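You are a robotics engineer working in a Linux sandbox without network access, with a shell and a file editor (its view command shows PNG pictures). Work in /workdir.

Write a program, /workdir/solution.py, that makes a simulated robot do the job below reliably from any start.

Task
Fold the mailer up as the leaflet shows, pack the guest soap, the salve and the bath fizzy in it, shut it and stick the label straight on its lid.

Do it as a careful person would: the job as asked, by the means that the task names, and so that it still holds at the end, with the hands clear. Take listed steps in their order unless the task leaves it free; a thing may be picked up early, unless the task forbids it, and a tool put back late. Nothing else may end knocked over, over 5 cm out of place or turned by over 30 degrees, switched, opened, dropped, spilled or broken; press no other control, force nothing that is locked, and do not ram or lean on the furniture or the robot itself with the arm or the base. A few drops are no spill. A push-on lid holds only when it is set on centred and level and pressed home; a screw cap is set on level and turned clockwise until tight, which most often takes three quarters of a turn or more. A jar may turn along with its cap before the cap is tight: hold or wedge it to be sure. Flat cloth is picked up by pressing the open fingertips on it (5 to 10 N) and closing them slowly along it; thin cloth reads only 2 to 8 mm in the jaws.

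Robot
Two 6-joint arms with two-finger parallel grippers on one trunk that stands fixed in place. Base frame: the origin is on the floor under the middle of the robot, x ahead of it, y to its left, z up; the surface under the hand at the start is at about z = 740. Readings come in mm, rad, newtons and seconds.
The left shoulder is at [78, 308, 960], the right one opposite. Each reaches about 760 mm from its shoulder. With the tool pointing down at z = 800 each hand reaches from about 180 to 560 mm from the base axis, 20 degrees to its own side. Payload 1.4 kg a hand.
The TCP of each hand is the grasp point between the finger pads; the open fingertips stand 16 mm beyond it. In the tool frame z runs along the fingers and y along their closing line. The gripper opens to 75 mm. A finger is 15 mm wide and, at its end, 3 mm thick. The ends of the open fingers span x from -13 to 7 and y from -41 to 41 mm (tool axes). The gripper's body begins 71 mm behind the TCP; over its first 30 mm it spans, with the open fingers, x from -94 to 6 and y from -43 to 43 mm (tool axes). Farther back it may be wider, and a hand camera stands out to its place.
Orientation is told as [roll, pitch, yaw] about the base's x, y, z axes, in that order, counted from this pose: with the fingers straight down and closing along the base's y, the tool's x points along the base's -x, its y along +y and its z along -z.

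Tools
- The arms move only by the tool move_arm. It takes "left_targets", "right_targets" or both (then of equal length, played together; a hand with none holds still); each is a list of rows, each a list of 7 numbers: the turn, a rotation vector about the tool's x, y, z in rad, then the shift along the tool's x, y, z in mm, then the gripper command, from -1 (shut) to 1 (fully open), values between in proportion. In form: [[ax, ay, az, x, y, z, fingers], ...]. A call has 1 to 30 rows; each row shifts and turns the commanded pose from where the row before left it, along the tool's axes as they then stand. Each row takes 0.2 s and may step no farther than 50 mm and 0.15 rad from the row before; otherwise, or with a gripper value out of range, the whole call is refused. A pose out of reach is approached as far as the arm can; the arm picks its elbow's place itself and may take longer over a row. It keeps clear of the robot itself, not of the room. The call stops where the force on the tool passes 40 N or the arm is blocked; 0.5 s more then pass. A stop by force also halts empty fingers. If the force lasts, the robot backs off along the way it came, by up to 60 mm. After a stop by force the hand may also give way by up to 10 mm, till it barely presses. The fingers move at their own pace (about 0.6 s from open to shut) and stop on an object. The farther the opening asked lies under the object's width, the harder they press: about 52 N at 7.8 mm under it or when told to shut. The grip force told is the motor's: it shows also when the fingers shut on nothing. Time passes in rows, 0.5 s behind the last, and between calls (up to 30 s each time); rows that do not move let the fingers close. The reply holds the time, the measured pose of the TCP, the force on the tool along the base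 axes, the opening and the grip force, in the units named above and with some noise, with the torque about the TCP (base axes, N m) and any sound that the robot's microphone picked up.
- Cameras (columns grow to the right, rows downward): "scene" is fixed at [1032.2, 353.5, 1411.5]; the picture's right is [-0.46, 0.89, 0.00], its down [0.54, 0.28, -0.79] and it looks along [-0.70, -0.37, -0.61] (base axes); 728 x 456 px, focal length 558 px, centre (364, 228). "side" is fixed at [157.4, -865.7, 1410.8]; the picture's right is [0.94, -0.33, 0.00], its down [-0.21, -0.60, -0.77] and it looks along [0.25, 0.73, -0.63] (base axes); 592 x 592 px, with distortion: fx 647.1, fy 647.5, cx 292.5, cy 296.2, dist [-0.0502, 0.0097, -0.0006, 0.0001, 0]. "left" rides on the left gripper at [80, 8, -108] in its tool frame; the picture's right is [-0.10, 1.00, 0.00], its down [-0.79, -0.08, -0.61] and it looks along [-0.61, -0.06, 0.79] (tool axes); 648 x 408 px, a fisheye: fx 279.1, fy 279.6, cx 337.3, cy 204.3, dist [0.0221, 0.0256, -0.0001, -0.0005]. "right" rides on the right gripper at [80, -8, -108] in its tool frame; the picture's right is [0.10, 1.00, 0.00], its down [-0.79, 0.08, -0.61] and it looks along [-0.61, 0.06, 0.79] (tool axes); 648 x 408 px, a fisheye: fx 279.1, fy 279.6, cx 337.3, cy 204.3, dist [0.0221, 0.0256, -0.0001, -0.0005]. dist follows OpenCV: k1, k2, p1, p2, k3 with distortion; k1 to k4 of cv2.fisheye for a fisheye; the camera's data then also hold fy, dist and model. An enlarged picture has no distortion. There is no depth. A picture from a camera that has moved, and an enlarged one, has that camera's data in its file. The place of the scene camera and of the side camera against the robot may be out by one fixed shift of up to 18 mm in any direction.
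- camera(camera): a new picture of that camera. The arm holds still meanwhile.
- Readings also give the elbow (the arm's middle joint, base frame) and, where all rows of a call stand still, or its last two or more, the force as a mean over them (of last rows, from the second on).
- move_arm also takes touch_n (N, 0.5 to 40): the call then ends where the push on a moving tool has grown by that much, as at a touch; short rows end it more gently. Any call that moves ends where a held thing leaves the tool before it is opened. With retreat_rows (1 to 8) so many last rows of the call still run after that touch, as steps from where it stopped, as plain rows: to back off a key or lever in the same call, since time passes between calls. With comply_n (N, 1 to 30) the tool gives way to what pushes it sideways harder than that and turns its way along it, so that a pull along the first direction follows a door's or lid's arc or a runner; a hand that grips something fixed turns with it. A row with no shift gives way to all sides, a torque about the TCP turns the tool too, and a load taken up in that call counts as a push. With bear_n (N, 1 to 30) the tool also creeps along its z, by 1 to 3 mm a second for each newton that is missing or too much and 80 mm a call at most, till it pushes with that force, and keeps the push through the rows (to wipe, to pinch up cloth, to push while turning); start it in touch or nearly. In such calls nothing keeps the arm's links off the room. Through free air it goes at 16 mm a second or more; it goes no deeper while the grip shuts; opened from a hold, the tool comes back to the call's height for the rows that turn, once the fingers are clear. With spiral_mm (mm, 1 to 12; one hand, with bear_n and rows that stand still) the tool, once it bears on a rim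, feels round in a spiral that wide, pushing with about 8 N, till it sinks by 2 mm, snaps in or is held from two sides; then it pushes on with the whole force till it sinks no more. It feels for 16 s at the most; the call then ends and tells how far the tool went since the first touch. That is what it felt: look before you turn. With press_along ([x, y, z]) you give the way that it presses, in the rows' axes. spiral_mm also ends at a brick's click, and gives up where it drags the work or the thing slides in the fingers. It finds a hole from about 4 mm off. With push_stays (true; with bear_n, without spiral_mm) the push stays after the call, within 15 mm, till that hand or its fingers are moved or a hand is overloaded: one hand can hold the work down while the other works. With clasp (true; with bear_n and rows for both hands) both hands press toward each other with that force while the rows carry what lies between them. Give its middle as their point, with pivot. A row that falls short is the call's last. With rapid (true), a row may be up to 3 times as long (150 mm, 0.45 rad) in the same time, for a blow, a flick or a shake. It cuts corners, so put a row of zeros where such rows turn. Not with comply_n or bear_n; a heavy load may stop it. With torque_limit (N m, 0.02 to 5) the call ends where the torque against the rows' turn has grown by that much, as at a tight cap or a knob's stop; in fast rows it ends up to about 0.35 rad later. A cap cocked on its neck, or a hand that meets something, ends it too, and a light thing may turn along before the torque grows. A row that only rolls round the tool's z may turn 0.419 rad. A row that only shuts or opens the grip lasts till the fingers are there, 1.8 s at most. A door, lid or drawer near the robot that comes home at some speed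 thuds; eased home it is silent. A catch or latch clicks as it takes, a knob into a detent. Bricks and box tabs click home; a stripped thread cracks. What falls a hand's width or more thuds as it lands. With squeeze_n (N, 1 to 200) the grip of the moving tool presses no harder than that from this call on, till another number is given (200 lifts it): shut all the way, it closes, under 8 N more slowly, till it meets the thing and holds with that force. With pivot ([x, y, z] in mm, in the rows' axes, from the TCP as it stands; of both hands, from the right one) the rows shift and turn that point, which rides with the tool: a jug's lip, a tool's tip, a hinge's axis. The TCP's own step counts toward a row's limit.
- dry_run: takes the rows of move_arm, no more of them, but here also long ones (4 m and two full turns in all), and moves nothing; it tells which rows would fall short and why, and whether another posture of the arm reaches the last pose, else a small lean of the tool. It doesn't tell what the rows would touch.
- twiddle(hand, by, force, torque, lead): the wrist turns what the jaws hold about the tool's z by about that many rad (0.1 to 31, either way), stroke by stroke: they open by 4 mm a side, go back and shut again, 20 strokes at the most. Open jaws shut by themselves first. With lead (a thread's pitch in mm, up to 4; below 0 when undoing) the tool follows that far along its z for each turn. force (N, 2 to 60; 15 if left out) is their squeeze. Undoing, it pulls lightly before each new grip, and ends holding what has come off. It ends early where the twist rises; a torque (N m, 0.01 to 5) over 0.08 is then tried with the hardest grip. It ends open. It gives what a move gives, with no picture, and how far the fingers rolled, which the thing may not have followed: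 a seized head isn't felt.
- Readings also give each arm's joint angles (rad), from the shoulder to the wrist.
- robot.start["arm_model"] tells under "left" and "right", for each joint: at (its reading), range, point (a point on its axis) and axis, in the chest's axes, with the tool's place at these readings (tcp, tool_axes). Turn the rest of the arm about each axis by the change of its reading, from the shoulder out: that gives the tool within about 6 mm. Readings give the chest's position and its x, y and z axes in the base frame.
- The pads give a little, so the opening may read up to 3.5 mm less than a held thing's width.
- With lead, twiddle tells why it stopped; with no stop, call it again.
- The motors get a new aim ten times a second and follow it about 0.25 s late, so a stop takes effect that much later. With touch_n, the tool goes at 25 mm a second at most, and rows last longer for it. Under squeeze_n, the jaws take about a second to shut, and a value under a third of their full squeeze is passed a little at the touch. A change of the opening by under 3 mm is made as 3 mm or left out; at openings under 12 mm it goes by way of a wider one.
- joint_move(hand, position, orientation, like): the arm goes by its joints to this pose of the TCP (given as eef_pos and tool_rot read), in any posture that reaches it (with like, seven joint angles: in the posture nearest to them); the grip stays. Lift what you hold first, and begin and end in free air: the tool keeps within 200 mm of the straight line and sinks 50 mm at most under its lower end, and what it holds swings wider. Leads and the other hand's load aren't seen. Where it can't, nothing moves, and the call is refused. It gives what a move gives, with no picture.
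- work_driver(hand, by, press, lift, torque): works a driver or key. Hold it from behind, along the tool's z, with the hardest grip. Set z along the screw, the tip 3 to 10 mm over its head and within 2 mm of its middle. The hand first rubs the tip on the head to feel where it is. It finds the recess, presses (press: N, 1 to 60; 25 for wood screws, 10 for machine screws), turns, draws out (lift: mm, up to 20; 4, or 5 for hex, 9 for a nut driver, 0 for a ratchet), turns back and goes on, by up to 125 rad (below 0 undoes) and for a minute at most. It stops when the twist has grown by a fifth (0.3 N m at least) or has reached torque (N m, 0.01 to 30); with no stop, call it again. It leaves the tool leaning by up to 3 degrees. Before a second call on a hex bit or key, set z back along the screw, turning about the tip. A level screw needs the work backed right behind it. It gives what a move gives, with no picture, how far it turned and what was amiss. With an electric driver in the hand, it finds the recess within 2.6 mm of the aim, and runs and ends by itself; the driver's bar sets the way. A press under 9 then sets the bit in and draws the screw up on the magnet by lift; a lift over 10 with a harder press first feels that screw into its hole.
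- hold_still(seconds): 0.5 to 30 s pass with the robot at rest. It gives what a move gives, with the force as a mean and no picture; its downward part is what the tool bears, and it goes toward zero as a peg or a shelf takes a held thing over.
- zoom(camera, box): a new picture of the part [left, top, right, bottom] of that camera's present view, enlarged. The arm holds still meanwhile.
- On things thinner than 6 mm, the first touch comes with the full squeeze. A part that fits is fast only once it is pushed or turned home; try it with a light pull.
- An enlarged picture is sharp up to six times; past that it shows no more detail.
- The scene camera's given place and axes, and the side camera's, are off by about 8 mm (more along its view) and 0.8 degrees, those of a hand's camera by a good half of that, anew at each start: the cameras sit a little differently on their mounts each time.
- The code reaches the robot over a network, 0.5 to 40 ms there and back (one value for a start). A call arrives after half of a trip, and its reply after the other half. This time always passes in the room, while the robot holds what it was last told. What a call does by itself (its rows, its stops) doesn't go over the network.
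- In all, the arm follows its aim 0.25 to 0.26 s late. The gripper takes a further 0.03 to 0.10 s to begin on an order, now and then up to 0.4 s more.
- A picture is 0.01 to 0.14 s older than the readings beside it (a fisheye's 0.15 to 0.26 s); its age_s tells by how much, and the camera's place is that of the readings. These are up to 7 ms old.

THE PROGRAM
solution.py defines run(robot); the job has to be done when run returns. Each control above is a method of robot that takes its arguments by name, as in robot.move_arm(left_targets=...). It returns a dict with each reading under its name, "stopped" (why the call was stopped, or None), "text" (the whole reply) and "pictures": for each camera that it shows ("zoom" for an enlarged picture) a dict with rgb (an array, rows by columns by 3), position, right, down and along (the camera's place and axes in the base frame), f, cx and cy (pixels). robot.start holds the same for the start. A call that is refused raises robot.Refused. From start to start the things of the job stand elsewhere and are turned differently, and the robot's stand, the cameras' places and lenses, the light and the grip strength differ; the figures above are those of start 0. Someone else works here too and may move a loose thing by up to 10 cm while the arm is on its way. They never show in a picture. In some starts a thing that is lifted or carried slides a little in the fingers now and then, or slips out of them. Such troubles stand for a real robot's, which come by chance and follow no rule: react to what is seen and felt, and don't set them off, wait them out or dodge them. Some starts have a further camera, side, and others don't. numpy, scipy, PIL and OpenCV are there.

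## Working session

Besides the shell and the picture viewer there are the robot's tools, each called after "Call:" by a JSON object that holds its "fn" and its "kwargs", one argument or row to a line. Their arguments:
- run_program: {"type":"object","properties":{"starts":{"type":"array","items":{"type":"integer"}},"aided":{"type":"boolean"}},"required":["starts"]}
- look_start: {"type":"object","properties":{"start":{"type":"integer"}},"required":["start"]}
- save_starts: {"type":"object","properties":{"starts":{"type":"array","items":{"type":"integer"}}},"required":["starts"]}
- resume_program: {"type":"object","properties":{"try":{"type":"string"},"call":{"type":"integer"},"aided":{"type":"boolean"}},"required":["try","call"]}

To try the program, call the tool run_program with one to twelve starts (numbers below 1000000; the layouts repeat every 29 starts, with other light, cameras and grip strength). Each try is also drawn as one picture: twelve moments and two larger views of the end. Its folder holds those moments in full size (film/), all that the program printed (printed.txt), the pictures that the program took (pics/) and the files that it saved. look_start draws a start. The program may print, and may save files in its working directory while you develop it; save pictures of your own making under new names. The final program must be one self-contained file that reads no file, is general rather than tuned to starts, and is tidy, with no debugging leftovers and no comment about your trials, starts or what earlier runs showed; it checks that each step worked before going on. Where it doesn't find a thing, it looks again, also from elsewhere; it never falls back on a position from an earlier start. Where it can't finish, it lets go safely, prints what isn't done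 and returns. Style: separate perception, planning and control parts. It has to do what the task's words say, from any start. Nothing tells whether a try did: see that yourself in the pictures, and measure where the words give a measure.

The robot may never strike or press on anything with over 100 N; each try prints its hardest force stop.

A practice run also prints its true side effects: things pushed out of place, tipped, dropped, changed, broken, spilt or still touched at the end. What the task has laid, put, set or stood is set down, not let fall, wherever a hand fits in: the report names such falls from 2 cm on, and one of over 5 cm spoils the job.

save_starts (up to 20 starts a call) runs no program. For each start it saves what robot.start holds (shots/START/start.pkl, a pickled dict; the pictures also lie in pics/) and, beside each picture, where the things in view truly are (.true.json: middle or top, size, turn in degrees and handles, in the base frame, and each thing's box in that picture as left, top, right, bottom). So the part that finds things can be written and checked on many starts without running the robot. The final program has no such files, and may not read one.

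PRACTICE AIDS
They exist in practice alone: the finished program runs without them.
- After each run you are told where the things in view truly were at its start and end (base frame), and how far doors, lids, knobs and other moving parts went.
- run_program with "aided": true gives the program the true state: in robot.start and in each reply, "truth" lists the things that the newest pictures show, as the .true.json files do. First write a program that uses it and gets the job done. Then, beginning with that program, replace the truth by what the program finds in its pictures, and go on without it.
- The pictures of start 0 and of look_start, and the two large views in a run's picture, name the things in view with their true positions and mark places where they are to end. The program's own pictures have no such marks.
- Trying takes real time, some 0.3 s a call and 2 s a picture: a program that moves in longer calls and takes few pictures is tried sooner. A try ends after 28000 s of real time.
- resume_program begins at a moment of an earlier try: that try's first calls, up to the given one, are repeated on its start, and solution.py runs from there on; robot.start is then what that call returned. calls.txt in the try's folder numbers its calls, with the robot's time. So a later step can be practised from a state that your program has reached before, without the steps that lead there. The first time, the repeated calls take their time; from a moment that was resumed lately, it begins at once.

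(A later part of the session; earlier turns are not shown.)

```bash
cd /workdir && cat src/45_folds.py
```

```text
# The strokes below are laid out in the box frame for the right hand; `for_hand` mirrors them.

class Waypoint:
    """Where a hand is to be, how far open, and with what force (N) it is to push there.

    With `finger`, the position is that of the inner face of the finger that lies in that direction.
    """

    def __init__(self, position, heading, lean=(0, 0), opening=0.0, force=(0, 0, 0), finger=None):
        self.pose = grip(position, heading, lean)
        if finger is not None:
            self.pose = self.pose @ pose((0, -np.sign(self.pose[:3, 1] @ finger) * opening / 2, 0))
        self.opening = opening
        self.force = np.array(force, float)

    def but(self, shift=(0, 0, 0), back=0.0, **changes):
        """A copy that is shifted, drawn back along the fingers, or otherwise changed."""
        result = copy.copy(self)
        vars(result).update(changes)
        result.pose = pose(shift) @ result.pose @ pose((0, 0, -back))
        return result

    def against(self, direction, newtons=0.0):
        """A copy whose fingertips' foremost corner in that direction, not their middle, is there."""
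        reach = np.abs(np.asarray(direction) @ self.pose[:3, :2]) @ (TIP_WIDTH / 2, TIP_THICKNESS)
        return self.but(-reach * np.asarray(direction), force=newtons * np.asarray(direction))


def for_hand(hand, stroke):
    if hand == "right":
        return stroke
    flip = np.diag([-1.0, 1.0, 1.0, 1.0])
    return [step.but(pose=flip @ step.pose @ MIRROR, force=flip[:3, :3] @ step.force) for step in stroke]


def pushing_panel(name, spot, angles, heading, lean, newtons=0.0):
    """Shut fingertips on the outer face of a panel, at a spot given as in the flat blank."""
    frame = panel_frames(angles)[name]
    return Waypoint(apply(frame, (*spot, 0)), heading, lean).against(frame[:3, 2], newtons)


def pin_down(spot, heading, lean, against=(0, 0)):
    """A fingertip comes down on the flat card and keeps it from sliding."""
    touch = Waypoint((*spot, CARD), heading, lean).against(DOWN)
    stroke = [touch.but((0, 0, 70)), touch.but((0, 0, 6)), touch.but(force=15 * DOWN)]
    return stroke + any(against) * [touch.but(force=20 * DOWN + 6 * np.array([*against, 0]))]


def plan_pin(room, hand, box, spots, obstacles, against=(0, 0)):
    """The most upright pin, on the earliest of these spots, that leaves the arm enough room."""
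    def merit(choice):
        rank, heading, *lean = choice
        above, low = (box @ step.pose for step in for_hand(hand, pin_down(spots[rank], heading, lean)[:2]))
        angles = joint_angles(hand, low)
        space = min(room.margin(hand, above), room.margin(hand, low), gap_between(arm_balls(hand, angles), obstacles),
                    gap_between(arm_balls(hand, angles, 0.0, 30), obstacles) + 8)
        return min(space, 22) - 0.1 * np.hypot(*lean) - 0.01 * abs(heading) - 2 * rank

    rank, heading, *lean = max(itertools.product(range(len(spots)), range(-90, 31, 15), range(0, 49, 8),
                                                        range(-32, 9, 8)), key=merit)
    return pin_down(spots[rank], heading, lean, against)


def drag(hand, motion, spot, heading, *lean):
    """A fingertip presses on the mailer and takes part in this motion of it over the table."""
    touch = Waypoint(spot, heading, lean).against(DOWN)
    way = place_of(motion) * (SIDE[hand], 1, SIDE[hand]) * DRAG_EXCESS
    poses = [moved(np.eye(4), *share * way) @ touch.pose for share in np.linspace(0, 1, 5)]
    pull = 6 * (DOWN + 0.6 * unit(poses[-1][:3, 3] - poses[0][:3, 3]))
    end = touch.but(pose=poses[-1])
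    return ([touch.but((0, 0, 70)), touch.but((0, 0, 6)), touch.but(force=6 * DOWN)]
            + [touch.but(pose=p, force=pull) for p in poses] + [end.but((0, 0, 6)), end.but((0, 0, 80))])


def plan_drag(room, box, goal, spots):
    """For each hand, its stroke in a drag by both, on the earliest of these spots that leaves them room."""
    def options(hand, spot):
        for heading, *lean in itertools.product(range(-120, 1, 30), (0, 10, 25), (-20, -8, 8, 24)):
            stroke = drag(hand, inverse(box) @ goal, spot, heading, *lean)
            tips = [box @ step.pose for step in for_hand(hand, stroke[:2] + stroke[-2:])]
            yield (min(25, *(room.margin(hand, tip) for tip in tips)) - np.hypot(*lean) / 10, stroke,
                   [arm_balls(hand, joint_angles(hand, tip), 0.0) for tip in tips[1:3]])

    def pairs():
        for rank, spot in enumerate(spots):
            best = [sorted(options(hand, spot), key=lambda option: -option[0])[:20] for hand in HANDS]
            for left, right in itertools.product(*best):
                gap = min(35, *map(gap_between, left[2], right[2]))
                yield left[0] + right[0] + gap - 3 * rank, {"left": left[1], "right": right[1]}

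    return max(pairs(), key=lambda pair: pair[0])[1]


def lift_flap(degrees=40, length=48):
    """One finger presses against the flat flap's cut edge and, by friction, bends it up a little."""
    outward = RIGHTWARD
    touch = Waypoint((135, 172, 0.5), -90, (11, 0), FORK, finger=outward)
    beside = touch.but(4 * outward)
    stroke = [beside.but((0, 0, 60)), beside.but((0, 0, 5)), beside.but(force=4 * DOWN)]
    stroke += [touch.but(force=press * DOWN - thrust * outward)
               for press, thrust in ((5, 4), (5, 8), (10, 8), (11, THRUST), (7, THRUST), (3, THRUST))]
    for angle in np.linspace(0, degrees, 5):
        along = cosd(angle) * outward - sind(angle) * DOWN
        stroke.append(touch.but(length * (along - outward), force=-THRUST * along))
    slack = stroke[-1].but(force=np.zeros(3))
    return stroke + 7 * stroke[-1:] + [slack, beside.but(8 * outward - 0.7 * slack.pose[2, 3] * DOWN)]


def scoop_flap():
    """One finger goes in under the bent-up flap."""
    def fork(x, z, lean):
        return Waypoint((x, 175, z), -90, (lean, 0), FORK, finger=RIGHTWARD)

    return [fork(146, 20, 25), fork(143, 3, 35), fork(124, 3, 38), fork(112, 11, 40), fork(103, 16, 40)]


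def holding_flap(wall, flap, slant, opening=0.0, newtons=0.0):
    """Fingers round a lid flap; at no slant they come from the side, at 90 degrees from the tuck."""
    spot = np.array([107, 175, CARD / 2])
    frames = panel_frames({"back": wall, "right flap": flap})
    flat = Waypoint(spot, -90, (90, 0), opening, newtons * frames["back"][:3, 2])
    return flat.but(pose=frames["right flap"] @ turn_about(spot, (0, 0, 1), slant) @ flat.pose)


def swing_lid(start, end, opening=0.0, effort=1 / 36):
    """The hand on the flap goes from one (wall, flap, slant) to another."""
    return [holding_flap(*hold, opening, effort * hold[0]) for hold in np.linspace(start, end, 8)]


def has_room(room, hand, box, stroke, least=14):
    return all(room.margin(hand, box @ step.pose) > least for step in for_hand(hand, stroke))


def plan_heave(room, hand, box, goal):
    """The holds with which a hand takes the flat lid, bends it up, lets it rest and, at `goal`, leans it back."""
    for wall, slant, flap in itertools.product(range(94, 50, -4), range(-10, 55, 4), range(40, -1, -8)):
        bent = np.array([wall, flap, slant])
        if has_room(room, hand, box, [holding_flap(*bent)]):
            for flat in ((0, first, slant) for first in range(50, 66, 5)):
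                slack, leant = (flat + (bent - flat) * (sprung_back(wall) - less) / wall for less in (0, 25))
                slack[1] = 25
                if (has_room(room, hand, box, swing_lid(flat, bent))
                        and has_room(room, hand, goal, swing_lid(slack, leant))):
                    return flat, bent, slack, leant
    raise Failure("the lid's flap is out of reach")


def plan_second_heave(room, hand, box):
    """The holds with which a hand takes the half-raised lid, bends it over, flattens the flap and lets it rest."""
    for wall, last, slant, flap in itertools.product(range(116, 80, -4), range(76, 89, 4), range(22, 51, 4), (24, 32, 40)):
        start, bent, slack = (56, flap, slant), (wall, -7, slant), (last, 0, slant)
        if has_room(room, hand, box, leave_flap(slack) + swing_lid(bent, slack) + swing_lid(start, bent), 10):
            return start, bent, slack
    raise Failure("the back wall can't be bent over here")


def leave_flap(hold):
    return [holding_flap(*hold, 50).but(back=back) for back in (0, 45)]


def catch_front_wall():
    """One finger presses the raised wall down to a known height, the other goes in under its edge."""
    def fork(y, z, opening, lean=25):
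        return Waypoint((66, y, z), 0, (10, -lean), opening, finger=FORWARD)

    return [fork(-124, 85, 65), fork(-126, 17, 48), fork(-100, 12, 44), fork(-96, 17, 24), fork(-82, 32, 8),
            fork(-74, 38, 0)]


def holding_front(angle, radius=36.0, opening=0.0, x=60.0, slant=34.0):
    """Fingers that pinch the front wall from above, their tips `radius` from its crease."""
    spot = np.array([x, -56.5 - radius, CARD / 2])
    flat = Waypoint(spot, 0, (0, -90), opening)
    return flat.but(pose=panel_frames({"front": angle})["front"] @ turn_about(spot, (0, 0, 1), slant) @ flat.pose)


def anchor_front_wall(angle):
    """The half-raised wall is held down on the table, by a hand that leans away from the lid."""
    return holding_front(angle, 42, 0, 66, 14).but(force=4 * DOWN)


def pushing_front_ear(wall, ear):
    heading, *lean = (np.interp(ear, (-25, 142), ends) for ends in ((-45, 0), (30, 16), (-5, 0)))
    return pushing_panel("right front ear", (133, -84), {"front": wall, "right front ear": ear}, heading, lean,
                         max(ear, 0) / 75)


def pushing_back_ear(wall, ear, name="right back ear", spot=(134, 89)):
    heading, *lean = (np.interp(ear, (-25, 50, 142), values) for values in
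                      ((-95, -78, -10 - 1.3 * wall), (38, 38, 46), (30 - 0.4 * wall, -30, -30)))
    return pushing_panel(name, spot, {"back": wall, name: ear}, heading, lean, max(ear, 0) / 75)


def pushing_flap(wall, flap):
    step = pushing_back_ear(wall, flap, "right flap", (124, 178))
    return step.but(force=3.5 * step.force)


def fold_ear(name, wall, degrees):
    """The stroke that pushes a wall's ear or the lid's flap round, and the one that leaves it."""
    push = functools.partial({"front": pushing_front_ear, "back": pushing_back_ear, "lid": pushing_flap}[name], wall)
    approach = [(25, -15, 60)] if name == "front" else [(45, 0, 60), (25, 0, 5)]
    slack = sprung_back(degrees) - 25
    clear = push(slack).but((0, 0, 25), back=30)
    return ([*map(push(-25).but, approach), *map(push, np.linspace(-25, degrees, 9))],
            [*map(push, np.linspace(degrees, slack, 4)), clear, clear.but((30, 0, 50))])


def bridging_ears(wall, newtons=0.0):
    """The rear finger's slanting edge lies on the back ear's; with the wall up the other lies on the front ear's."""
    spot = apply(panel_frames({"back": wall, "right back ear": 90})["right back ear"], (138, 101, CARD / 2))
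    step = Waypoint(spot - (0, 4, 0), -180, (47, 0), 24, newtons * DOWN, finger=-FORWARD)
    return step.but(pose=step.pose @ pose((22, 0, 15)))


def stand_back_wall(wall):
    """The fingers follow the back ear down and forward, till they bear on both ears."""
    return [bridging_ears(wall).but((20, 0, 40)), bridging_ears(wall).but((0, 0, 5))] + [
        bridging_ears(angle, newtons) for angle, newtons in np.linspace((wall, 4), (87, 9), 5)] + [bridging_ears(87, 16)]


def holding_ears(opening=0.0):
    """Fingers that pinch the ends of both ears."""
    return Waypoint((95, 4, 6), -90, (0, -28), opening)


def take_ears():
    return [holding_ears(56).but(back=60), holding_ears(56), holding_ears(8), holding_ears()]


def inner_wall(outer, bend):
    return panel_frames({"right outer": outer, "right top": bend / 2, "right inner": bend / 2})["right inner"]


def holding_wing(outer, bend, opening=0.0):
    """Fingers that pinch the wing's free end."""
    flat = Waypoint((200, 0, CARD / 2), -90, (90, 0), opening)
    slant = turn_about(flat.pose[:3, 3], DOWN, outer / 3.5)
    return flat.but(pose=inner_wall(outer, bend) @ slant @ flat.pose, force=-RIGHTWARD * outer / 30)


def scoop_wing():
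    """One finger goes in under the wing's bent-up end."""
    def fork(x, z, lean):
        return Waypoint((x, 0, z), -90, (lean, 0), FORK, finger=RIGHTWARD)

    return [fork(230, 60, 28), fork(230, 12, 28), fork(204, 9, 34), fork(197, 16, 38),
            holding_wing(12, 42, 14), holding_wing(12, 42)]


def raise_wing():
    return [holding_wing(outer, bend) for outer, bend in np.linspace((12, 42), (92, 8), 7)]


def leave_wing():
    slack = holding_wing(56, 18).but(force=np.zeros(3))
    return [holding_wing(74, 14), slack, slack.but(opening=20), slack.but(back=32, opening=20)]


def roll_wing():
    """The inner finger pushes the wing up and over, till it stands between the fingers like a roof."""
    def lead(outer, bend, lean, opening, reach=35):
        return Waypoint(apply(inner_wall(outer, bend), (163 + reach, -22, 0)), -90, (lean, -21), opening,
                        finger=-RIGHTWARD)

    return [lead(35, 15, 20, 0, 74), lead(35, 15, 25, 0), lead(53, 22, 25, 30), lead(72, 45, 25, 55),
            lead(82, 70, 28, 58), lead(82, 100, 28, 58), lead(84, 108, 26, 48),
            lead(89, 120, 18, 40, 36), lead(90, 140, 5, 33, 39)]


def squeeze_wing():
    """The fingers close the roof into a double wall without dragging its tabs on the floor."""
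    return [Waypoint((x, -22, z), -90, (lean, -21), opening, finger=-RIGHTWARD)
            for x, z, lean, opening in ((74, 20, -5, 29), (80, 22, -2, 22), (86, 24, 1, 15), (90, 24, 2, DOUBLE_WALL))]


def holding_side(newtons=0.0, rock=0.0):
    """Fingers that pinch a double wall and push it down."""
    return Waypoint((94.5, -22, 22), -90, (0, rock - 21), 0.0, newtons * DOWN)


def pressing_side(newtons):
    """Shut fingertips come down on top of a double wall."""
    touch = Waypoint((95, -10, 61), -30, (0, -8))
    return [touch.but((0, 0, 35)), touch.but((0, 0, 5)), touch.but(force=newtons * DOWN)]


def holding_tuck(lid, tuck, slant, radius=12.0, opening=0.0):
    """Fingers that pinch the tuck, their tips `radius` from its crease: below zero they clamp the lid, too."""
    spot = np.array([32, 223 + radius, CARD / 2])
    flat = Waypoint(spot, 0, (0, 90), opening)
    frame = panel_frames({"back": 89, "lid": lid, "tuck": tuck})["tuck"]
    return flat.but(pose=frame @ turn_about(spot, DOWN, slant) @ flat.pose)


def clamp_tuck():
    around = holding_tuck(0, 0, 22, -12, 40)
    return [around.but(back=75), around, around.but(opening=0.0), around.but(opening=0.0, force=5 * DOWN)]


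def straddling_tuck(lid, tuck, opening, lean):
    """The front finger is on the tuck, the other one behind the lid."""
    frame = panel_frames({"back": 89, "lid": lid, "tuck": tuck})["tuck"]
    return Waypoint(apply(frame, (36, 265, 0)), 0, (15, lean), opening, finger=FORWARD)


def steadying_lid(opening=0.0):
    """Fingers that pinch a folded flap from the front, below the tuck's way."""
    return holding_flap(89, 92, 22, opening).but((0, -8, -22))


def roll_tuck():
    """The front finger pushes the half-bent tuck round, till tuck and lid stand between the fingers like a roof."""
    steps = [straddling_tuck(*step) for step in ((0, 44, 50, -28), (2, 70, 60, -24), (3, 100, 60, -18),
                                                 (3, 125, 55, -10), (3, 150, 35, -7))]
    return [steps[0].but((0, 8, 12), back=15), *steps]


def pressing_lid(lid, radius, opening=0.0, lean=0.0, newtons=0.0):
    """The rear finger is on the lid, `radius` from its hinge."""
    spot = apply(panel_frames({"back": 89, "lid": lid})["lid"], (30, 114.3 + radius, 0))
    return Waypoint(spot, 0, (12, lean), opening, newtons * DOWN, finger=-FORWARD)


def lower_lid():
    """The lid is swung down by that roof, and the tuck let go only once it is inside the front wall."""
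    roof = roll_tuck()[-1]
    swing = [roof.but(pose=turn_about((0, 56.5, 59.3), RIGHTWARD, angle) @ roof.pose, force=3 * DOWN)
             for angle in (12, 28, 42)]
    return swing + [pressing_lid(*step) for step in (
        (62, 72, 32, -48, 3), (78, 72, 32, -46, 5), (79, 74, 33, -30, 5), (79, 76, 38, -14, 5), (80, 78, 48, 0, 5),
        (91, 80, 48, 0, 6), (91, 80, 48, 0, 22))]
```

```bash
cd /workdir && cat src/46_goods.py src/47_pack.py src/48_places.py src/50_control.py
```

```text
FINGER_OUTLINE = np.array([(0, -6, 6, 2.5), (29, -34, 6, 7.5), (57, -61, 6, 19), (70, -94, 6, 24)])
FINGER_EDGES = np.array([(x, y, -up) for a, b in zip(FINGER_OUTLINE, FINGER_OUTLINE[1:])
                         for up, rear, front, thickness in np.linspace(a, b, 5) for x in (rear, front) for y in (0, thickness)])


def finger_edges(tip, opening):
    """Points along the edges of both fingers."""
    return apply(tip, np.vstack([(FINGER_EDGES + (0, opening / 2, 0)) * (1, side, 1) for side in (-1, 1)]))


def distance_from_good(points, name, frame):
    local = apply(inverse(frame), points)
    if name != "guest soap":
        local = np.c_[np.hypot(*local[:, :2].T), np.zeros(len(local)), local[:, 2]]
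    return box_distance(local, 0, GOODS[name]).min()


def holding_good(foot, heading, pitch):
    """The fingertip pose for a good that stands at `foot`; the hand leans to its camera's side."""
    return grip(np.add(foot, (0, 0, 15)), heading, pitch * np.array([cosd(heading), sind(heading)])) @ pose((2, 0, 7))


def plan_pick(room, hand, name, goods, pitches, obstacles):
    """How good the best hold on a good is, its fingertip pose, and the nearest pitch within `pitches`."""
    def option(heading, pitch):
        tip, allowed = goods[name] @ holding_good((0, 0, 0), heading, pitch), np.clip(pitch, *pitches)
        space = min(12, room.margin(hand, tip) / 2, room.margin(hand, pose((0, 0, 70)) @ tip) / 2)
        if space > 0:
            space = min(space, gap_between(arm_balls(hand, joint_angles(hand, tip), 70), obstacles),
                        *(distance_from_good(finger_edges(tip, 70), *good) for good in goods.items() if good[0] != name))
        return min(space, 4 * space - 12) - abs(pitch - allowed) / 4 - abs(pitch) / 100, tip, allowed

    return max((option(heading, pitch) for heading in range(0, 360, 180 if name == "guest soap" else 15)
                for pitch in range(-10, 51, 5)), key=lambda choice: choice[0])


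def setting_down(x, pitch):
    """The soap goes in the middle and a tin at either side, tipped so that the wrist clears the lid."""
    if x == 0:
        return Waypoint((0, 0, 0), 0).but(pose=holding_good((0, 4, CARD), -90, pitch))
    foot = np.array([x, 8, CARD + 4])
    return Waypoint((0, 0, 0), 0).but(pose=turn_about(foot, RIGHTWARD, 10) @ holding_good(foot, 0, pitch))


LABEL_HALF = np.array([30.0, 45.0])
LABEL_SPOT = pose((21, 0, 60))


def holding_label(tilt, slant, heading, opening=0.0):
    """Fingers round the near end of a label that lies at the origin; they bend that end up by `tilt`."""
    spot = np.array([slant / 4, -33, 0])
    flat = Waypoint(spot, heading, (0, -90), opening)
    return flat.but(pose=turn_about((0, -22, 0), RIGHTWARD, -tilt) @ turn_about(spot, -DOWN, slant) @ flat.pose)


def plan_label(room, label, box):
    """The room (mm) that the right arm has, and its holds on the label at the feeder and on the lid."""
    def best_hold(frame, *turn):
        def merit(tilt):
            step = holding_label(tilt, *turn)
            return min(22, *(room.margin("right", frame @ s.pose) for s in (step, step.but((0, -25, 5))))) - tilt / 4

        return max((merit(tilt), (tilt, *turn)) for tilt in range(24, 55, 6))

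    options = [(best_hold(label, *turn), best_hold(box @ LABEL_SPOT, *turn))
               for turn in itertools.product(range(-40, 41, 10), (0, 180))]
    (first, take), (second, lay) = max(options, key=lambda holds: holds[0][0] + holds[1][0])
    return min(first + take[0] / 4, second + lay[0] / 4), take, lay


def take_label(hold):
    around = holding_label(*hold, 28).but((0, -2, -5))
    pinch = holding_label(*hold).but((0, 0, 2))
    return [around.but((0, -30, 8)), around, pinch, pinch, pinch.but((0, 0, 25)), pinch.but((0, -5, 75))]


def lay_label(hold):
    """The hanging label's far end meets the lid first, and the rest is rolled down from there."""
    pinch = holding_label(*hold)
    origin = pinch.but(-pinch.pose[:3, 3] * (0, 1, 1))
    stroke = [origin.but((0, 45 - 77.5 * cosd(slope), 77.5 * sind(slope))) for slope in np.linspace(hold[0] + 16, 9, 6)]
    return [stroke[0].but((0, 0, 25)), *stroke]


def pressing_label(y, newtons, opening=0.0):
    return Waypoint((0, y, 0), -90, (0, 0), opening, newtons * DOWN)


def make_stages():
    """For each stage of the work: the mailer's shape, how much table it needs before its middle, and key waypoints."""
    def ends(*strokes):
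        return [step for stroke in strokes for step in (stroke[0], stroke[len(stroke) // 2], stroke[-1])]

    walls = {"front": 87, "back": 87} | {f"{hand} {wall} ear": 90 for hand in HANDS for wall in ("front", "back")}
    sides = [walls | {f"{hand} {part}": 90 for hand in hands for part in ("outer", "top", "inner")}
             for hands in (["right"], HANDS)]
    wing = scoop_wing() + ends(raise_wing(), leave_wing(), roll_wing(), pressing_side(0))
    flap = ends(*fold_ear("lid", 89, 160), clamp_tuck())
    return {
        "flat": ({}, 35, {"left": pin_down((30, 172), -45, (24, -24)),
                          "right": ends(lift_flap(), scoop_flap(), swing_lid((0, 55, 6), (82, 36, 6)))}),
        "walls": ({"back": 40}, 75, {"left": ends(catch_front_wall()) + [anchor_front_wall(104)],
                                     "right": ends(swing_lid((56, 32, 50), (108, -7, 50)), leave_flap((84, 0, 50)))}),
        "ears": ({"front": 87, "back": 50}, 75,
                 {"left": ends(*fold_ear("front", 87, 115), *fold_ear("back", 87, 115), take_ears()),
                  "right": ends(*fold_ear("front", 87, 142), *fold_ear("back", 52, 142), stand_back_wall(52))}),
        "right side": (walls, 65, {"left": take_ears(), "right": wing}),
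        "left side": (sides[0], 65, {"left": wing, "right": [holding_side()]}),
        "packing": (sides[1], 65, {"left": [setting_down(*spot).but((0, 0, up)) for up in (0, 80)
                                            for spot in ((0, 33), (52, 10), (-52, 24))] + pressing_side(0),
                                   "right": [holding_side()]}),
        "lid": (sides[1], 75, {"left": flap + [steadying_lid().but(back=55)],
                               "right": flap + [holding_tuck(0, 80, 35)] + ends(roll_tuck()) + lower_lid()[2:6]}),
    }


STAGES = make_stages()


def room_for(room, stage, box):
    """The room (mm) that the mailer and the arms have at each key moment of a stage."""
    angles, footing, strokes = STAGES[stage]
    return np.array([1.5 * room.clearance(apply(box, mailer_points(angles))).min(),
                     2 * (box[0, 3] - room.table_edge - footing) + 20,
                     *(room.margin(hand, box @ step.pose, step.opening)
                       for hand, stroke in strokes.items() for step in for_hand(hand, stroke))])


def plan_place(room, box, stage, *later):
    """The place near the present one that suits a stage of the work, and if it can, later ones."""
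    def want(stage, place):
        return np.linalg.norm(np.maximum(26 - room_for(room, stage, on_table(*place)), 0), 4)

    def cost(place, later=later):
        return (want(stage, place) ** 2 + sum(min(want(name, place), 30) for name in later) + (place[2] + 90) ** 2 / 10
                + np.linalg.norm(place - place_of(box)) / 6 + np.linalg.norm(place[:2] - (360, -40)) / 10)

    start = min((np.array([x, y, -90]) for x in range(260, 501, 40) for y in range(-200, 51, 25)),
                key=lambda place: cost(place, ()))
    simplex = np.vstack([start, start + np.diag([20, 20, 4])])
    return on_table(*minimize(cost, start, method="Nelder-Mead",
                              options={"initial_simplex": simplex, "xatol": 2, "fatol": 2, "maxfev": 90}).x)


def step_towards(room, box, goal):
    """Where one drag can take the flat blank on its way to a goal, without pushing anything."""
    def merit(change):
        gap = min(room.clearance(apply(on_table(*start + share * change), points)).min() for share in (0.5, 1))
        return 10 * min(gap, 12) - np.linalg.norm((change - way) * (1, 1, 3))

    start, points = place_of(box), mailer_points({})
    way = place_of(goal) - start
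    way *= min(1, 75 / (np.hypot(*way[:2]) + 1.3 * abs(way[2])))
    return on_table(*start + climb(merit, way, (8, 8, 3), 1))


# ======================================================================================
# Control
# ======================================================================================

def read_tip(reply, hand):
    """A hand's fingertip pose as its motors tell it."""
    roll, pitch, yaw = reply[f"{hand}_tool_rot"]
    axes = (rotation((0, 0, yaw)) @ rotation((0, pitch, 0)) @ rotation((roll, 0, 0))
            @ np.diag([-1.0, 1.0, -1.0]))
    return pose(reply[f"{hand}_eef_pos"], axes) @ pose(TIP_FROM_TCP)


class Rig:
    """Moves the hands to true poses and takes pictures whose cameras stand at true poses."""

    ROW_SECONDS, ROWS_PER_CALL = 0.2, 30

    def __init__(self, robot):
        self.robot = robot
        self.readings = {k: v for k, v in robot.start.items() if k != "pictures"}
        self.lenses = {name: View(picture) for name, picture in robot.start["pictures"].items()}
        self.fixed = {name: np.eye(4) for name in self.lenses if name not in HANDS}
        self.command = {hand: self.read(hand) for hand in HANDS}
        self.opening = {hand: FULL_GAP for hand in HANDS}
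        self.models = {hand: ArmModel(hand, inverse(self.read(hand)) @ self.lenses[hand].pose)
                       for hand in HANDS}

    def read(self, hand):
        return read_tip(self.readings, hand)

    def tip(self, hand):
        return self.models[hand].true_pose(self.read(hand))

    def aim(self, hand):
        return self.models[hand].true_pose(self.command[hand])

    def gap(self, hand):
        return self.readings[f"{hand}_finger_gap"]

    def force(self, hand):
        return np.array(self.readings[f"{hand}_contact_force"])

    def note(self, reply):
        self.readings.update({k: v for k, v in reply.items() if k != "pictures"})
        return reply["stopped"]

    def camera_pose(self, camera):
        if camera in HANDS:
            return self.models[camera].camera_on(self.tip(camera))
        return self.fixed[camera] @ self.lenses[camera].pose

    def look(self, camera, points=None):
        """A new picture; with points, an enlarged one that just holds them."""
        lens = self.lenses[camera]
        told = self.read(camera) @ self.models[camera].mount if camera in HANDS else lens.pose
        true = self.camera_pose(camera)
        if points is None:
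            view = View(self.robot.camera(camera=camera)["pictures"][camera])
        else:
            pixels = lens.pixels(apply(lens.pose @ inverse(true), points))
            low = np.clip(pixels.min(0), 0, lens.size - 24)
            high = np.clip(pixels.max(0), low + 24, lens.size)
            box = [int(v) for v in (*low, *high)]
            view = View(self.robot.zoom(camera=camera, box=box)["pictures"]["zoom"])
        view.pose = true @ inverse(told) @ view.pose
        return view

    def wait(self, seconds=0.5):
        self.note(self.robot.hold_still(seconds=seconds))

    def move(self, paths, speed=150.0, **options):
        """Play a list of (true pose, opening) for one hand or both; returns why it stopped."""
        aims = subdivide({hand: [(self.aim(hand), self.opening[hand])] + path for hand, path in paths.items()},
                         speed * self.ROW_SECONDS, 0.13)
        aims = subdivide({hand: [(self.command[hand], self.opening[hand])]
                          + [(within_reach(hand, self.models[hand].read_pose(tip)), opening)
                             for tip, opening in rows] for hand, rows in aims.items()}, 46, 0.145)
        for first in range(0, len(next(iter(aims.values()))), self.ROWS_PER_CALL):
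            stopped = self.play({hand: rows[first:first + self.ROWS_PER_CALL]
                                 for hand, rows in aims.items()}, **options)
            if stopped:
                return stopped
        return None

    def jump(self, hand, tip):
        """Go by the joints to a pose in free air, after which the commanded pose is known for sure."""
        read = self.models[hand].read_pose(tip)
        axes = read[:3, :3] @ np.diag([-1.0, 1.0, -1.0])
        turns = np.arctan2(axes[2, 1], axes[2, 2]), -np.arcsin(axes[2, 0]), np.arctan2(axes[1, 0], axes[0, 0])
        self.note(self.robot.joint_move(hand=hand, position=apply(read, -TIP_FROM_TCP).tolist(),
                                        orientation=[float(turn) for turn in turns]))
        self.command[hand] = read

    def play(self, aims, **options):
        """One call of move_arm through these (read pose, opening) rows."""
        trails, targets = {}, {}
        for hand, rows in aims.items():
            trails[hand] = [self.command[hand]] + [aim for aim, _ in rows]
            tcps = [tip @ pose(-TIP_FROM_TCP) for tip in trails[hand]]
            steps = [inverse(a) @ b for a, b in zip(tcps, tcps[1:])]
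            targets[f"{hand}_targets"] = [
                [*rotation_vector(step[:3, :3]).tolist(), *step[:3, 3].tolist(),
                 float(np.clip(2 * opening / FULL_GAP - 1, -1, 1))]
                for step, (_, opening) in zip(steps, rows)]
        stopped = self.note(self.robot.move_arm(**targets, **options))
        for hand, rows in aims.items():
            self.command[hand], self.opening[hand] = rows[-1]
            if stopped:
                self.command[hand], row = nearest_on(trails[hand], self.read(hand))
                self.opening[hand] = rows[row][1]
                if "now the measured one" in stopped:
                    self.command[hand] = self.read(hand)
            if f"{hand} hand out of reach" in self.readings["text"]:
                self.command[hand], stopped = self.read(hand), stopped or "out of reach"
        return stopped


def subdivide(paths, *longest):
    """Rows that lead along paths of (pose, opening) in step, none longer than these mm and rad."""
    rows = {hand: [] for hand in paths}
    for index in range(1, max(map(len, paths.values()))):
        legs = {hand: (path + index * path[-1:])[index - 1:index + 1] for hand, path in paths.items()}
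        spans = np.array([separation(start[0], end[0]) for start, end in legs.values()])
        count = max(1, int(np.ceil((spans / longest).max())))
        for hand, ((start, was), (end, opening)) in legs.items():
            rows[hand] += [(blend(start, end, share), was + share * (opening - was))
                           for share in np.arange(1, count + 1) / count]
    return rows


def nearest_on(trail, reached):
    """The pose on a trail of poses that lies nearest to the reached one, and its row."""
    shares = np.linspace(0, 1, 21)
    candidates = [(blend(a, b, share), row)
                  for row, (a, b) in enumerate(zip(trail, trail[1:])) for share in shares]
    return min(candidates, key=lambda c: np.hypot(*np.multiply(separation(c[0], reached), (1, 100))))
```

```bash
cd /workdir && cat src/60_job.py exp/dev.py build.py last.sh
```

```text
# ======================================================================================
# The job
# ======================================================================================

class Job:
    def __init__(self, robot):
        self.rig = Rig(robot)
        self.room = Room()
        self.box = on_table(0, 0, 0)
        self.angles = {}
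        self.last = {}

    def travel(self, goals, opening=0.0):
        rig = self.rig
        paths = {}
        for hand, goal in goals.items():
            other = OTHER[hand]
            obstacles = np.vstack([other_arm_balls(other, rig.tip(other), rig.opening[other]),
                                   mailer_balls(self.box, self.angles)])
            poses, shortfall = self.room.route(hand, rig.aim(hand), goal, max(opening, rig.opening[hand]), obstacles)
            if shortfall > 0:
                print('route short', hand, round(shortfall))
            paths[hand] = [(p, opening) for p in poses]
        return rig.move(paths, 230)

    def path(self, hand, stroke):
        return [(pushing(hand, self.box @ step.pose, self.box[:3, :3] @ step.force), step.opening)
                for step in for_hand(hand, stroke)]

    def here(self, hand):
        """The waypoint at which a hand is aimed now."""
        step = Waypoint((0, 0, 0), 0, opening=self.rig.opening[hand])
        return for_hand(hand, [step.but(pose=inverse(self.box) @ self.rig.aim(hand))])[0]

    def rebase(self, box):
        """The box is found to be here; what the hands were last told stays the same in the room."""
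        change = inverse(box) @ self.box
        for hand, step in self.last.items():
            step = for_hand(hand, [step])[0]
            self.last[hand] = for_hand(hand, [step.but(pose=change @ step.pose)])[0]
        self.box = box

    def go_both(self, strokes, speed=50, **options):
        self.last.update({hand: stroke[-1] for hand, stroke in strokes.items()})
        return self.rig.move({hand: self.path(hand, stroke) for hand, stroke in strokes.items()}, speed, **options)

    def go(self, hand, stroke, speed=50, **options):
        return self.go_both({hand: stroke}, speed, **options)

    def do(self, hand, stroke, speed=50, **options):
        """Travel to a stroke's start, and play it."""
        self.travel({hand: self.path(hand, stroke[:1])[0][0]}, stroke[0].opening)
        return self.go(hand, stroke, speed, **options)

    def withdraw(self, hand, *shifts):
        self.go(hand, [self.last[hand].but(shift, force=np.zeros(3)) for shift in shifts], 120)

    def rest(self, *hands):
        self.travel({hand: rest_pose(hand) for hand in hands or HANDS})

    @contextlib.contextmanager
    def pinned(self, hand, spots, stroke, *folds, against=(0, 0)):
        """This hand holds the mailer down, out of the way of the other's stroke and of these folds."""
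        other = OTHER[hand]
        obstacles = np.vstack([mailer_balls(self.box, self.angles | fold) for fold in ({}, *folds)]
                              + [other_arm_balls(other, self.box @ step.pose, step.opening)
                                 for step in for_hand(other, stroke)])
        pin = plan_pin(self.room, hand, self.box, spots, obstacles[obstacles[:, 2] > TABLE_Z + 5], against)
        self.do(hand, pin, 80)
        yield
        self.go(hand, pin[1::-1], 120)

    def shift_box(self, goal, tolerance=6):
        for _ in range(6):
            strokes = drag(inverse(self.box) @ goal)
            if max(separation(stroke[1].pose, stroke[-2].pose)[0] for stroke in strokes.values()) < tolerance:
                break
            paths = {hand: self.path(hand, strokes[hand]) for hand in HANDS}
            self.travel({hand: paths[hand][0][0] for hand in HANDS})
            self.rig.move({hand: paths[hand][1:2] for hand in HANDS}, 100)
            self.rig.move({hand: paths[hand][2:-2] for hand in HANDS}, 30)
            self.rig.move({hand: paths[hand][-2:] for hand in HANDS}, 120)
            self.observe()
        self.rest()

    def carry_box(self, hand, goal):
        self.box = goal
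        self.go(hand, [self.last[hand]])

    def fold_walls(self, goal):
        lift = lift_edge((135, 176), (1, 0), -90, 48, 40)
        with self.pinned("left", [(x, 172) for x in (30, 50, 70)], lift, against=(-1, 0)):
            self.do("right", lift)
            self.mark("lift", "right flap")
        flat, bent, slack, leant = plan_heave(self.room, "right", self.box, goal)
        heave = swing_lid(flat, bent)
        with self.pinned("left", [(10, -20)], heave, {"back": bent[0]}):
            self.do("right", scoop_flap() + [holding_flap(*flat, 14), heave[0]] + heave)
            self.rig.wait(SETTING_TIME)
            self.mark(f"heave {flat} {bent}", "back")
            self.go("right", swing_lid(bent, slack, effort=0), 80)
        self.angles["back"] = slack[0]
        self.rest("left")
        self.carry_box("right", goal)
        catch = catch_front_wall()
        self.do("left", catch[:1])
        self.go("right", [holding_flap(*leant).but((0, 0, 10))])
        self.mark("tilt", "back", "front")
        self.go("left", catch[1:3])
        self.go_both({"left": catch[3:] + [anchor_front_wall(62)], "right": [holding_flap(*slack).but((0, 6, 0))]})
        self.mark("catch", "front")

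    def set_walls(self):
        start, bent, slack = plan_second_heave(self.room, "right", self.box)
        self.go("right", [self.last["right"].but(opening=14), holding_flap(*start, 14)] + 2 * [holding_flap(*start)])
        self.go("right", swing_lid(start, bent))
        self.rig.wait(SETTING_TIME)
        self.mark(f"swing {bent}", "back")
        self.go("right", swing_lid(bent, slack, effort=0) + leave_flap(slack), 80)
        self.go("left", [anchor_front_wall(104)])
        self.rig.wait(SETTING_TIME)
        self.mark("front set", "front")
        self.go("left", [anchor_front_wall(62)])
        self.leave_front_wall("left")

    def take_front_wall(self, hand, goal):
        self.observe("front")
        wall = self.angles["front"]
        around = holding_front(max(wall, 68), opening=36)
        around = around.but(holding_front(wall).pose[:3, 3] - around.pose[:3, 3])
        self.do(hand, [around.but((0, -4, 0), back=45), around.but((0, -4, 0)), around.but(opening=0.0)])
        self.mark("pinched")
        self.go(hand, [holding_front(100).but((0, 0, 5))])
        self.mark("stood")
        self.carry_box(hand, goal)
        self.go(hand, [holding_front(90).but(force=2 * DOWN)])
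        self.angles["front"] = 87

    def leave_front_wall(self, hand):
        held = self.last[hand].but(force=np.zeros(3))
        self.go(hand, [held] + [held.but((0, -4, 0), back, opening=44) for back in (0, 40)], 80)

    def fold_ears(self, hand, degrees):
        for wall in ("front", "back"):
            self.observe(wall)
            push, leave = fold_ear(wall, self.angles[wall], degrees)
            self.do(hand, push)
            self.rig.wait(SETTING_TIME)
            self.mark("ear", f"{hand} {wall} ear", wall)
            self.go(hand, leave, 80)

    def fold_side(self, hand):
        holder = OTHER[hand]
        self.observe()
        level, scoop = self.here(holder), scoop_wing()
        self.do(hand, scoop[:1])
        self.go(holder, [level.but(pose=turn_about((98, 0, 0), (0, 1, 0), 9) @ level.pose)])
        self.mark("rolled up", f"{hand} inner")
        self.go(hand, scoop[1:3])
        self.go_both({hand: scoop[3:], holder: [level]})
        self.mark("pinch", f"{hand} inner")
        self.go(hand, raise_wing())
        self.rig.wait(SETTING_TIME)
        self.mark("raised", f"{hand} inner")
        self.go(hand, leave_wing(), 80)
        self.mark("left", f"{hand} inner")

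    def roll_side(self, hand):
        self.do(hand, roll_wing())
        for step in squeeze_wing():
            self.go(hand, [step], 20)
        self.mark("rolled", f"{hand} inner")

    def let_go(self, hand):
        apart = self.here(hand).but((0, 0, 4), opening=45)
        self.go(hand, [apart] * 3 + [apart.but(back=90)], 100)

    def fold_flap(self, hand, degrees):
        clamp = holding_tuck(0, 0, 22, -12, 40)
        self.do(OTHER[hand], [clamp.but(back=75), clamp, clamp.but(opening=0.0), clamp.but(opening=0.0, force=5 * DOWN)])
        push, leave = fold_ear("lid", 89, degrees)
        self.do(hand, push)
        self.rig.wait(SETTING_TIME)
        self.mark("flap")
        self.go(hand, leave, 80)
        self.mark("off")

    def survey(self):
        rig = self.rig
        self.travel({hand: rest_pose(hand) for hand in HANDS})
        blank, score = find_blank([rig.look(camera) for camera in rig.lenses])
        sightings = []
        for hand in HANDS:
            for goal in survey_poses(hand, blank):
                self.travel({hand: goal})
                rig.wait()
                seen = locate_camera(rig.look(hand), blank)
                if seen is not None:
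                    sightings.append((hand, rig.read(hand), seen))
            self.travel({hand: rest_pose(hand)})
        self.box, error = calibrate(rig.models, sightings, blank)
        self.sightings = sightings
        print("survey", round(score, 2), len(sightings), round(error, 2), place_of(self.box).round(1))
        corners = apply(self.box, [(x, y, 0) for x in (-230, 230) for y in (-130, 280)])
        for camera in rig.fixed:
            view = rig.look(camera, corners)
            seen = locate_camera(view, self.box)
            if seen is not None:
                rig.fixed[camera] = self.box @ seen @ inverse(view.pose)


import pickle, base64, zlib
np.set_printoptions(suppress=True, linewidth=170, precision=1)
SHORT={'front wall':'front','back wall':'back','lid':'lid'}
def tname(n):
    n=n.replace('mailer ','')
    return SHORT.get(n,n.replace('wall top','top').replace(' wall','').replace('lid wing','flap').replace('lid ','').replace('tuck flap','tuck'))
def abbr(n): return ''.join(w[0] for w in n.split()) if ' ' in n else n
class Counter:
    def __init__(s,robot,n=0): s._r=robot; s.n=n; s.start=robot.start; s.Refused=robot.Refused; s.truth=robot.start.get('truth',[]); s.log=open('log.txt','w')
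    def __getattr__(s,k):
        f=getattr(s._r,k)
        def g(**kw):
            r=f(**kw); s.n+=1
            if 'truth' in r: s.truth=r['truth']
            extra=[l for l in r['text'].split('\n') if not l.startswith(('left_','right_','clock','chest','left joints','right joints','taken','stops so far','hardest press')) and 'times;' not in l]
            if extra and k!='dry_run': say('   [%d]'%s.n,' | '.join(extra)[:220])
            if 'passed its limit' in (r.get('stopped') or '') and ABORT[0]: raise SystemExit('force stop')
            return r
        return g
ABORT=[True]
LOG=[]
def say(*a):
    LOG.append(" ".join(str(x) for x in a).replace("np.float64","")); open('log.txt','w').write('\n'.join(LOG)+'\n')
print=say
def tangles(job): return {tname(t['name']):t['now'] for t in job.rig.robot.truth if 'now' in t}
def tbox(job):
    for t in job.rig.robot.truth:
        if t['name']=='mailer': return np.array([*t['centre'],t['yaw'],t['tilt']])
def status(job,tag,hands=HANDS):
    r=job.rig
    say(tag,*[f"{h[0].upper()}{apply(inverse(job.box),r.tip(h)[:3,3])} F{(r.force(h)@job.box[:3,:3]).round(0)} g{r.gap(h)}" for h in hands],'|',' '.join(f'{abbr(k)}={v:.0f}' for k,v in tangles(job).items() if abs(v)>0.5),'| box',tbox(job))
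NP=[0]
def peek(job,tag,at=(0,0,30),rad=150,cams=None):
    ims=[]
    for c in cams or job.rig.fixed:
        v=job.rig.look(c,None if c in HANDS else apply(job.box,np.array(at)+rad*np.r_[np.eye(3),-np.eye(3)]*[1,1,.6]))
        ims.append(cv2.resize(v.rgb,(int(v.size[0]*400/v.size[1]),400),interpolation=cv2.INTER_AREA))
    NP[0]+=1; cv2.imwrite(f'p{NP[0]:02d}_{tag}.png',np.hstack(ims)[:,:,::-1].astype(np.uint8))
def checkpoint(job,name):
    job.rig.wait(); r=job.rig
    lens={k:{**v.__dict__,'rgb':None} for k,v in r.lenses.items()}
    st=dict(n=r.robot.n,rig={k:v for k,v in r.__dict__.items() if k not in('robot','lenses','models')},lens=lens,models={h:m.__dict__ for h,m in r.models.items()},job={k:v for k,v in job.__dict__.items() if k!='rig'})
    pickle.dump(st,open(f'ck_{name}.pkl','wb')); say('CHECKPOINT',name,'call',r.robot.n)
def make(cls,d): o=cls.__new__(cls); o.__dict__.update(d); return o
def begin(robot):
    if not STATE: return Job(Counter(robot))
    st=pickle.loads(zlib.decompress(base64.b64decode(STATE)))
    rig=make(Rig,st['rig']); rig.robot=Counter(robot,st['n']); rig.lenses={k:make(View,v) for k,v in st['lens'].items()}; rig.models={k:make(ArmModel,v) for k,v in st['models'].items()}
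    job=make(Job,st['job']); job.rig=rig; return job
def fing(p,gap,toward):
    """pose such that the inner face of the finger on the `toward` side is at p's position"""
    s=np.sign(p[:3,1]@np.array(toward,float)); return p@pose((0,-s*gap/2,0))
def mv(job,speed=60,L=None,R=None,**kw):
    paths={}
    for h,pp in(('left',L),('right',R)):
        if pp is None: continue
        if not isinstance(pp,list): pp=[pp]
        g=job.rig.opening[h]; out=[]
        for p in pp:
            if isinstance(p,tuple): p,g=p
            m=joint_margin(h,job.box@p)
            if m<0.03: say('  !! margin',h,round(m,2),joint_angles(h,job.box@p).round(2).tolist())
            out.append((job.box@p,g))
        paths[h]=out
    return job.rig.move(paths,speed,**kw)
def tr(job,L=None,R=None,g=0):
    return job.travel({h:job.box@p for h,p in(('left',L),('right',R)) if p is not None},g)
def refind(job):
    ps=[]
    for h in HANDS:
        v=job.rig.look(h); s=locate_camera(v,job.box)
        if s is not None: b=v.pose@inverse(s); ps.append(place_of(b)); say(' refind',h,place_of(b),round(b[2,3],1))
    job.box=on_table(*np.mean(ps,0))
REC=[]
_play=Rig.play
def play(self,aims,**o):
    r=_play(self,aims,**o)
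    for h in aims: REC.append((h,self.command[h],self.read(h),self.force(h),np.array(self.readings[h+'_ft_torque']),r))
    pickle.dump(REC,open('rec.pkl','wb')); return r
Rig.play=play

def push(job,h,p,F): return inverse(job.box)@pushing(h,job.box@p,job.box[:3,:3]@np.array(F,float))
def anchor(job,h):
    r=job.rig; r.wait(); d=r.read(h)[:3,3]-r.command[h][:3,3]; z=r.command[h][:3,2]; r.command[h]=r.command[h].copy(); r.command[h][:3,3]+=z*(d@z); return round(float(d@z),1)
def tsee(job,name,cam='side'):
    c=apply(job.box,[*PANELS[name].outline.mean(0),10]); job.rig.look(cam,c+60*np.r_[np.eye(3),-np.eye(3)]); return tangles(job).get(name)
def edge_lift(job,h,name,pt,out,angs,force,lean,G,heading,side=0,speed=30,log=True):
    out=np.array([*out,0.]); lat=np.cross([0,0,1],out)
    def F(a,f,ex=0,z=0.5):
        fr=panel_frames(a)[name]; p=apply(fr,[*pt,0.5])+ex*out+[0,0,z-0.5]
        return push(job,h,fing(grip(p,heading,(out*lean+lat*side)[:2]),G,out),-f*fr[:3,:3]@out)
    k='R' if h=='right' else 'L'
    tr(job,**{k:F({},0,5,50)},g=G); mv(job,80,**{k:F({},0,5,7)}); mv(job,25,**{k:F({},0,5,-0.7)})
    mv(job,25,**{k:[F({},2,0,-0.7),F({},force,0,0)]}); status(job,name+' push',[h])
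    for a in angs:
        mv(job,speed,**{k:[F(b,force) for b in a]})
        if log: status(job,str(a[-1].values())[12:-1],[h])
    mv(job,100,**{k:[F(angs[-1][-1],0),F(angs[-1][-1],0,20,8)]}); status(job,'free',[h]); job.rig.wait(5); status(job,'wait',[])
    mv(job,100,**{k:F(angs[-1][-1],0,20,70)})
def dry(job,h,poses):
    r=job.rig; t=[p@pose(-TIP_FROM_TCP) for p in [r.command[h]]+poses]
    rows=[[*rotation_vector(s[:3,:3]).tolist(),*s[:3,3].tolist(),-1.] for s in(inverse(a)@b for a,b in zip(t,t[1:]))]
    return r.robot.dry_run(**{h+'_targets':rows})
def close(job,tag,cam,at,rad=15):
    v=job.rig.look(cam,apply(job.box,np.array(at)+rad*np.r_[np.eye(3),-np.eye(3)])); NP[0]+=1; cv2.imwrite(f'p{NP[0]:02d}_{tag}.png',v.rgb[:,:,::-1].astype(np.uint8))

def truth_of(job,*names):
    fr=panel_frames(job.angles)
    for n in names:
        for cam,rad in(('side',15),('scene',15),('side',40),('scene',40)):
          if n not in tangles(job) and cam in job.rig.fixed:
            c=apply(job.box@fr[n],[*PANELS[n].outline.mean(0),0]); job.rig.look(cam,c+rad*np.r_[np.eye(3),-np.eye(3)])
        job.angles.update(tangles(job))
def true_observe(job,*names):
    truth_of(job,*names)
    if tbox(job) is None: job.rig.look('scene')
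    b=tbox(job); job.box=on_table(b[0]+BOXOFF[0],b[1]+BOXOFF[1],b[3]); say('observe',b)
BOXOFF=[0,-1]; PEEK=set()
def mark(job,tag,*names):
    truth_of(job,*names); job.angles.update(tangles(job)); status(job,f'{tag} t{job.rig.readings["clock"]:.0f} #{job.rig.robot.n}')
    if tag in PEEK or 'all' in PEEK: peek(job,tag,(0,20,60),190,list(job.rig.fixed)[-1:])
Job.mark=mark
import io
class Pk(pickle.Pickler):
    def persistent_id(s,o): return o.__name__ if isinstance(o,type) and globals().get(o.__name__) is o else None
class Up(pickle.Unpickler):
    def persistent_load(s,n): return globals()[n]
def checkpoint(job,name):
    job.rig.wait(); r=job.rig; rb=r.robot; r.robot=None
    for v in r.lenses.values(): v.rgb=None
    f=io.BytesIO(); Pk(f).dump(job); r.robot=rb
    pickle.dump(dict(n=rb.n,blob=f.getvalue()),open(f'ck_{name}.pkl','wb')); say('CHECKPOINT',name,'call',rb.n)
_begin=begin
def begin(robot):
    st=pickle.loads(zlib.decompress(base64.b64decode(STATE))) if STATE else {}
    if 'blob' not in st: return _begin(robot)
    job=Up(io.BytesIO(st['blob'])).load(); job.rig.robot=Counter(robot,st['n']); return job
def est(job,h):
    rig=job.rig; q=joint_angles(h,rig.read(h)); t,P,D=arm_chain(q); tau=(joint_angles(h,rig.command[h])-q)*JOINT_STIFFNESS
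    W=1/(np.radians([.2,.25,.2,.35,.25,.4])*JOINT_STIFFNESS)
    return ((np.linalg.lstsq(np.cross(D,t[:3,3]-P)/1000*W[:,None],tau*W,rcond=None)[0]*(1,SIDE[h],1))@job.box[:3,:3]).round()
def tipat(job,h): return apply(inverse(job.box),job.rig.tip(h)[:3,3])

def true_room(job,feeder,tray,leaf,edge): job.room=Room(on_table(*feeder),on_table(*tray),on_table(leaf,0,-90),edge)
def truth_of(job,*names):
    job.rig.look(list(job.rig.fixed)[-1]) if tbox(job) is None or FRESH[0] else None
    FRESH[0]=False; T={tname(t['name']):t for t in job.rig.robot.truth if 'now' in t}; job.angles.update(tangles(job)); b=tbox(job); B=on_table(b[0],b[1],b[3])
    for w in('front','back'):
        ears=[n for n in T if n.endswith(w+' ear') or w=='back' and 'flap' in n]
        if w not in T and ears:
            def err(a):
                fr=panel_frames(job.angles|{w:a}); return sum(np.linalg.norm(apply(B@fr[n],[*(PANELS[n].outline.min(0)+PANELS[n].outline.max(0))/2,1.5])-T[n]['centre'])**2 for n in ears)
            job.angles[w]=float(min(np.arange(0,140),key=err))
FRESH=[True]
def true_observe(job,*names):
    FRESH[0]=True; truth_of(job); b=tbox(job); job.rebase(on_table(b[0]+BOXOFF[0],b[1]+BOXOFF[1],b[3])); say('observe',b,{n:job.angles.get(n) for n in names})
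Job.observe=true_observe
VIEWS=[]
def keep(job,tag,v):
    d=dict(v.__dict__); d['rgb']=cv2.imencode('.png',v.rgb.astype(np.uint8))[1]
    d.update(tag=tag,n=job.rig.robot.n,truth=job.rig.robot.truth,tips={h:(job.rig.tip(h),job.rig.gap(h)) for h in HANDS},box=job.box,angles=dict(job.angles))
    with open('views.pkl','ab') as f: pickle.dump(d,f)
def things(job):
    T=job.__dict__.setdefault('things',{})
    for t in list(job.rig.robot.start.get('truth',[]))*(not T)+list(job.rig.robot.truth):
        if t['name'] in GOODS or t['name']=='label': T[t['name']]=on_table(*t['centre'][:2],t['yaw'])@pose((0,0,t['centre'][2]-740-GOODS.get(t['name'],[0,0,0])[2]/2))
    return T
import sys, glob, base64, zlib, pickle
# build.py [experiment.py [checkpoint.pkl]]
src=''.join(open(f).read() for f in sorted(glob.glob('/workdir/src/*.py')))
open('/workdir/lib.py','w').write(src)
if len(sys.argv)>1:
    st=''
    if len(sys.argv)>2:
        raw=open(sys.argv[2],'rb').read(); st=base64.b64encode(zlib.compress(raw)).decode(); print('resume at call',pickle.loads(raw)['n'])
    src+=f'\nSTATE="{st}"\n'+open('/workdir/exp/dev.py').read()+open(sys.argv[1]).read()
else: src=src.rstrip()+'\n'
compile(src,'solution.py','exec'); open('/workdir/solution.py','w').write(src)
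#!/bin/bash
# last.sh [cols] [width]: print log of the newest run, montage of its peeks in tmp/m.png
cd /workdir; D=$(ls -d runs/* | tail -1); echo $D $(date +%H:%M); cat $D/log.txt | cut -c1-230; tail -5 $D/printed.txt | cut -c1-200
rm -f tmp/m.png; ls $D/p[0-9]*.png >/dev/null 2>&1 && python3 mont.py tmp/m.png ${1:-2} ${2:-800} $D/p[0-9]*.png
```

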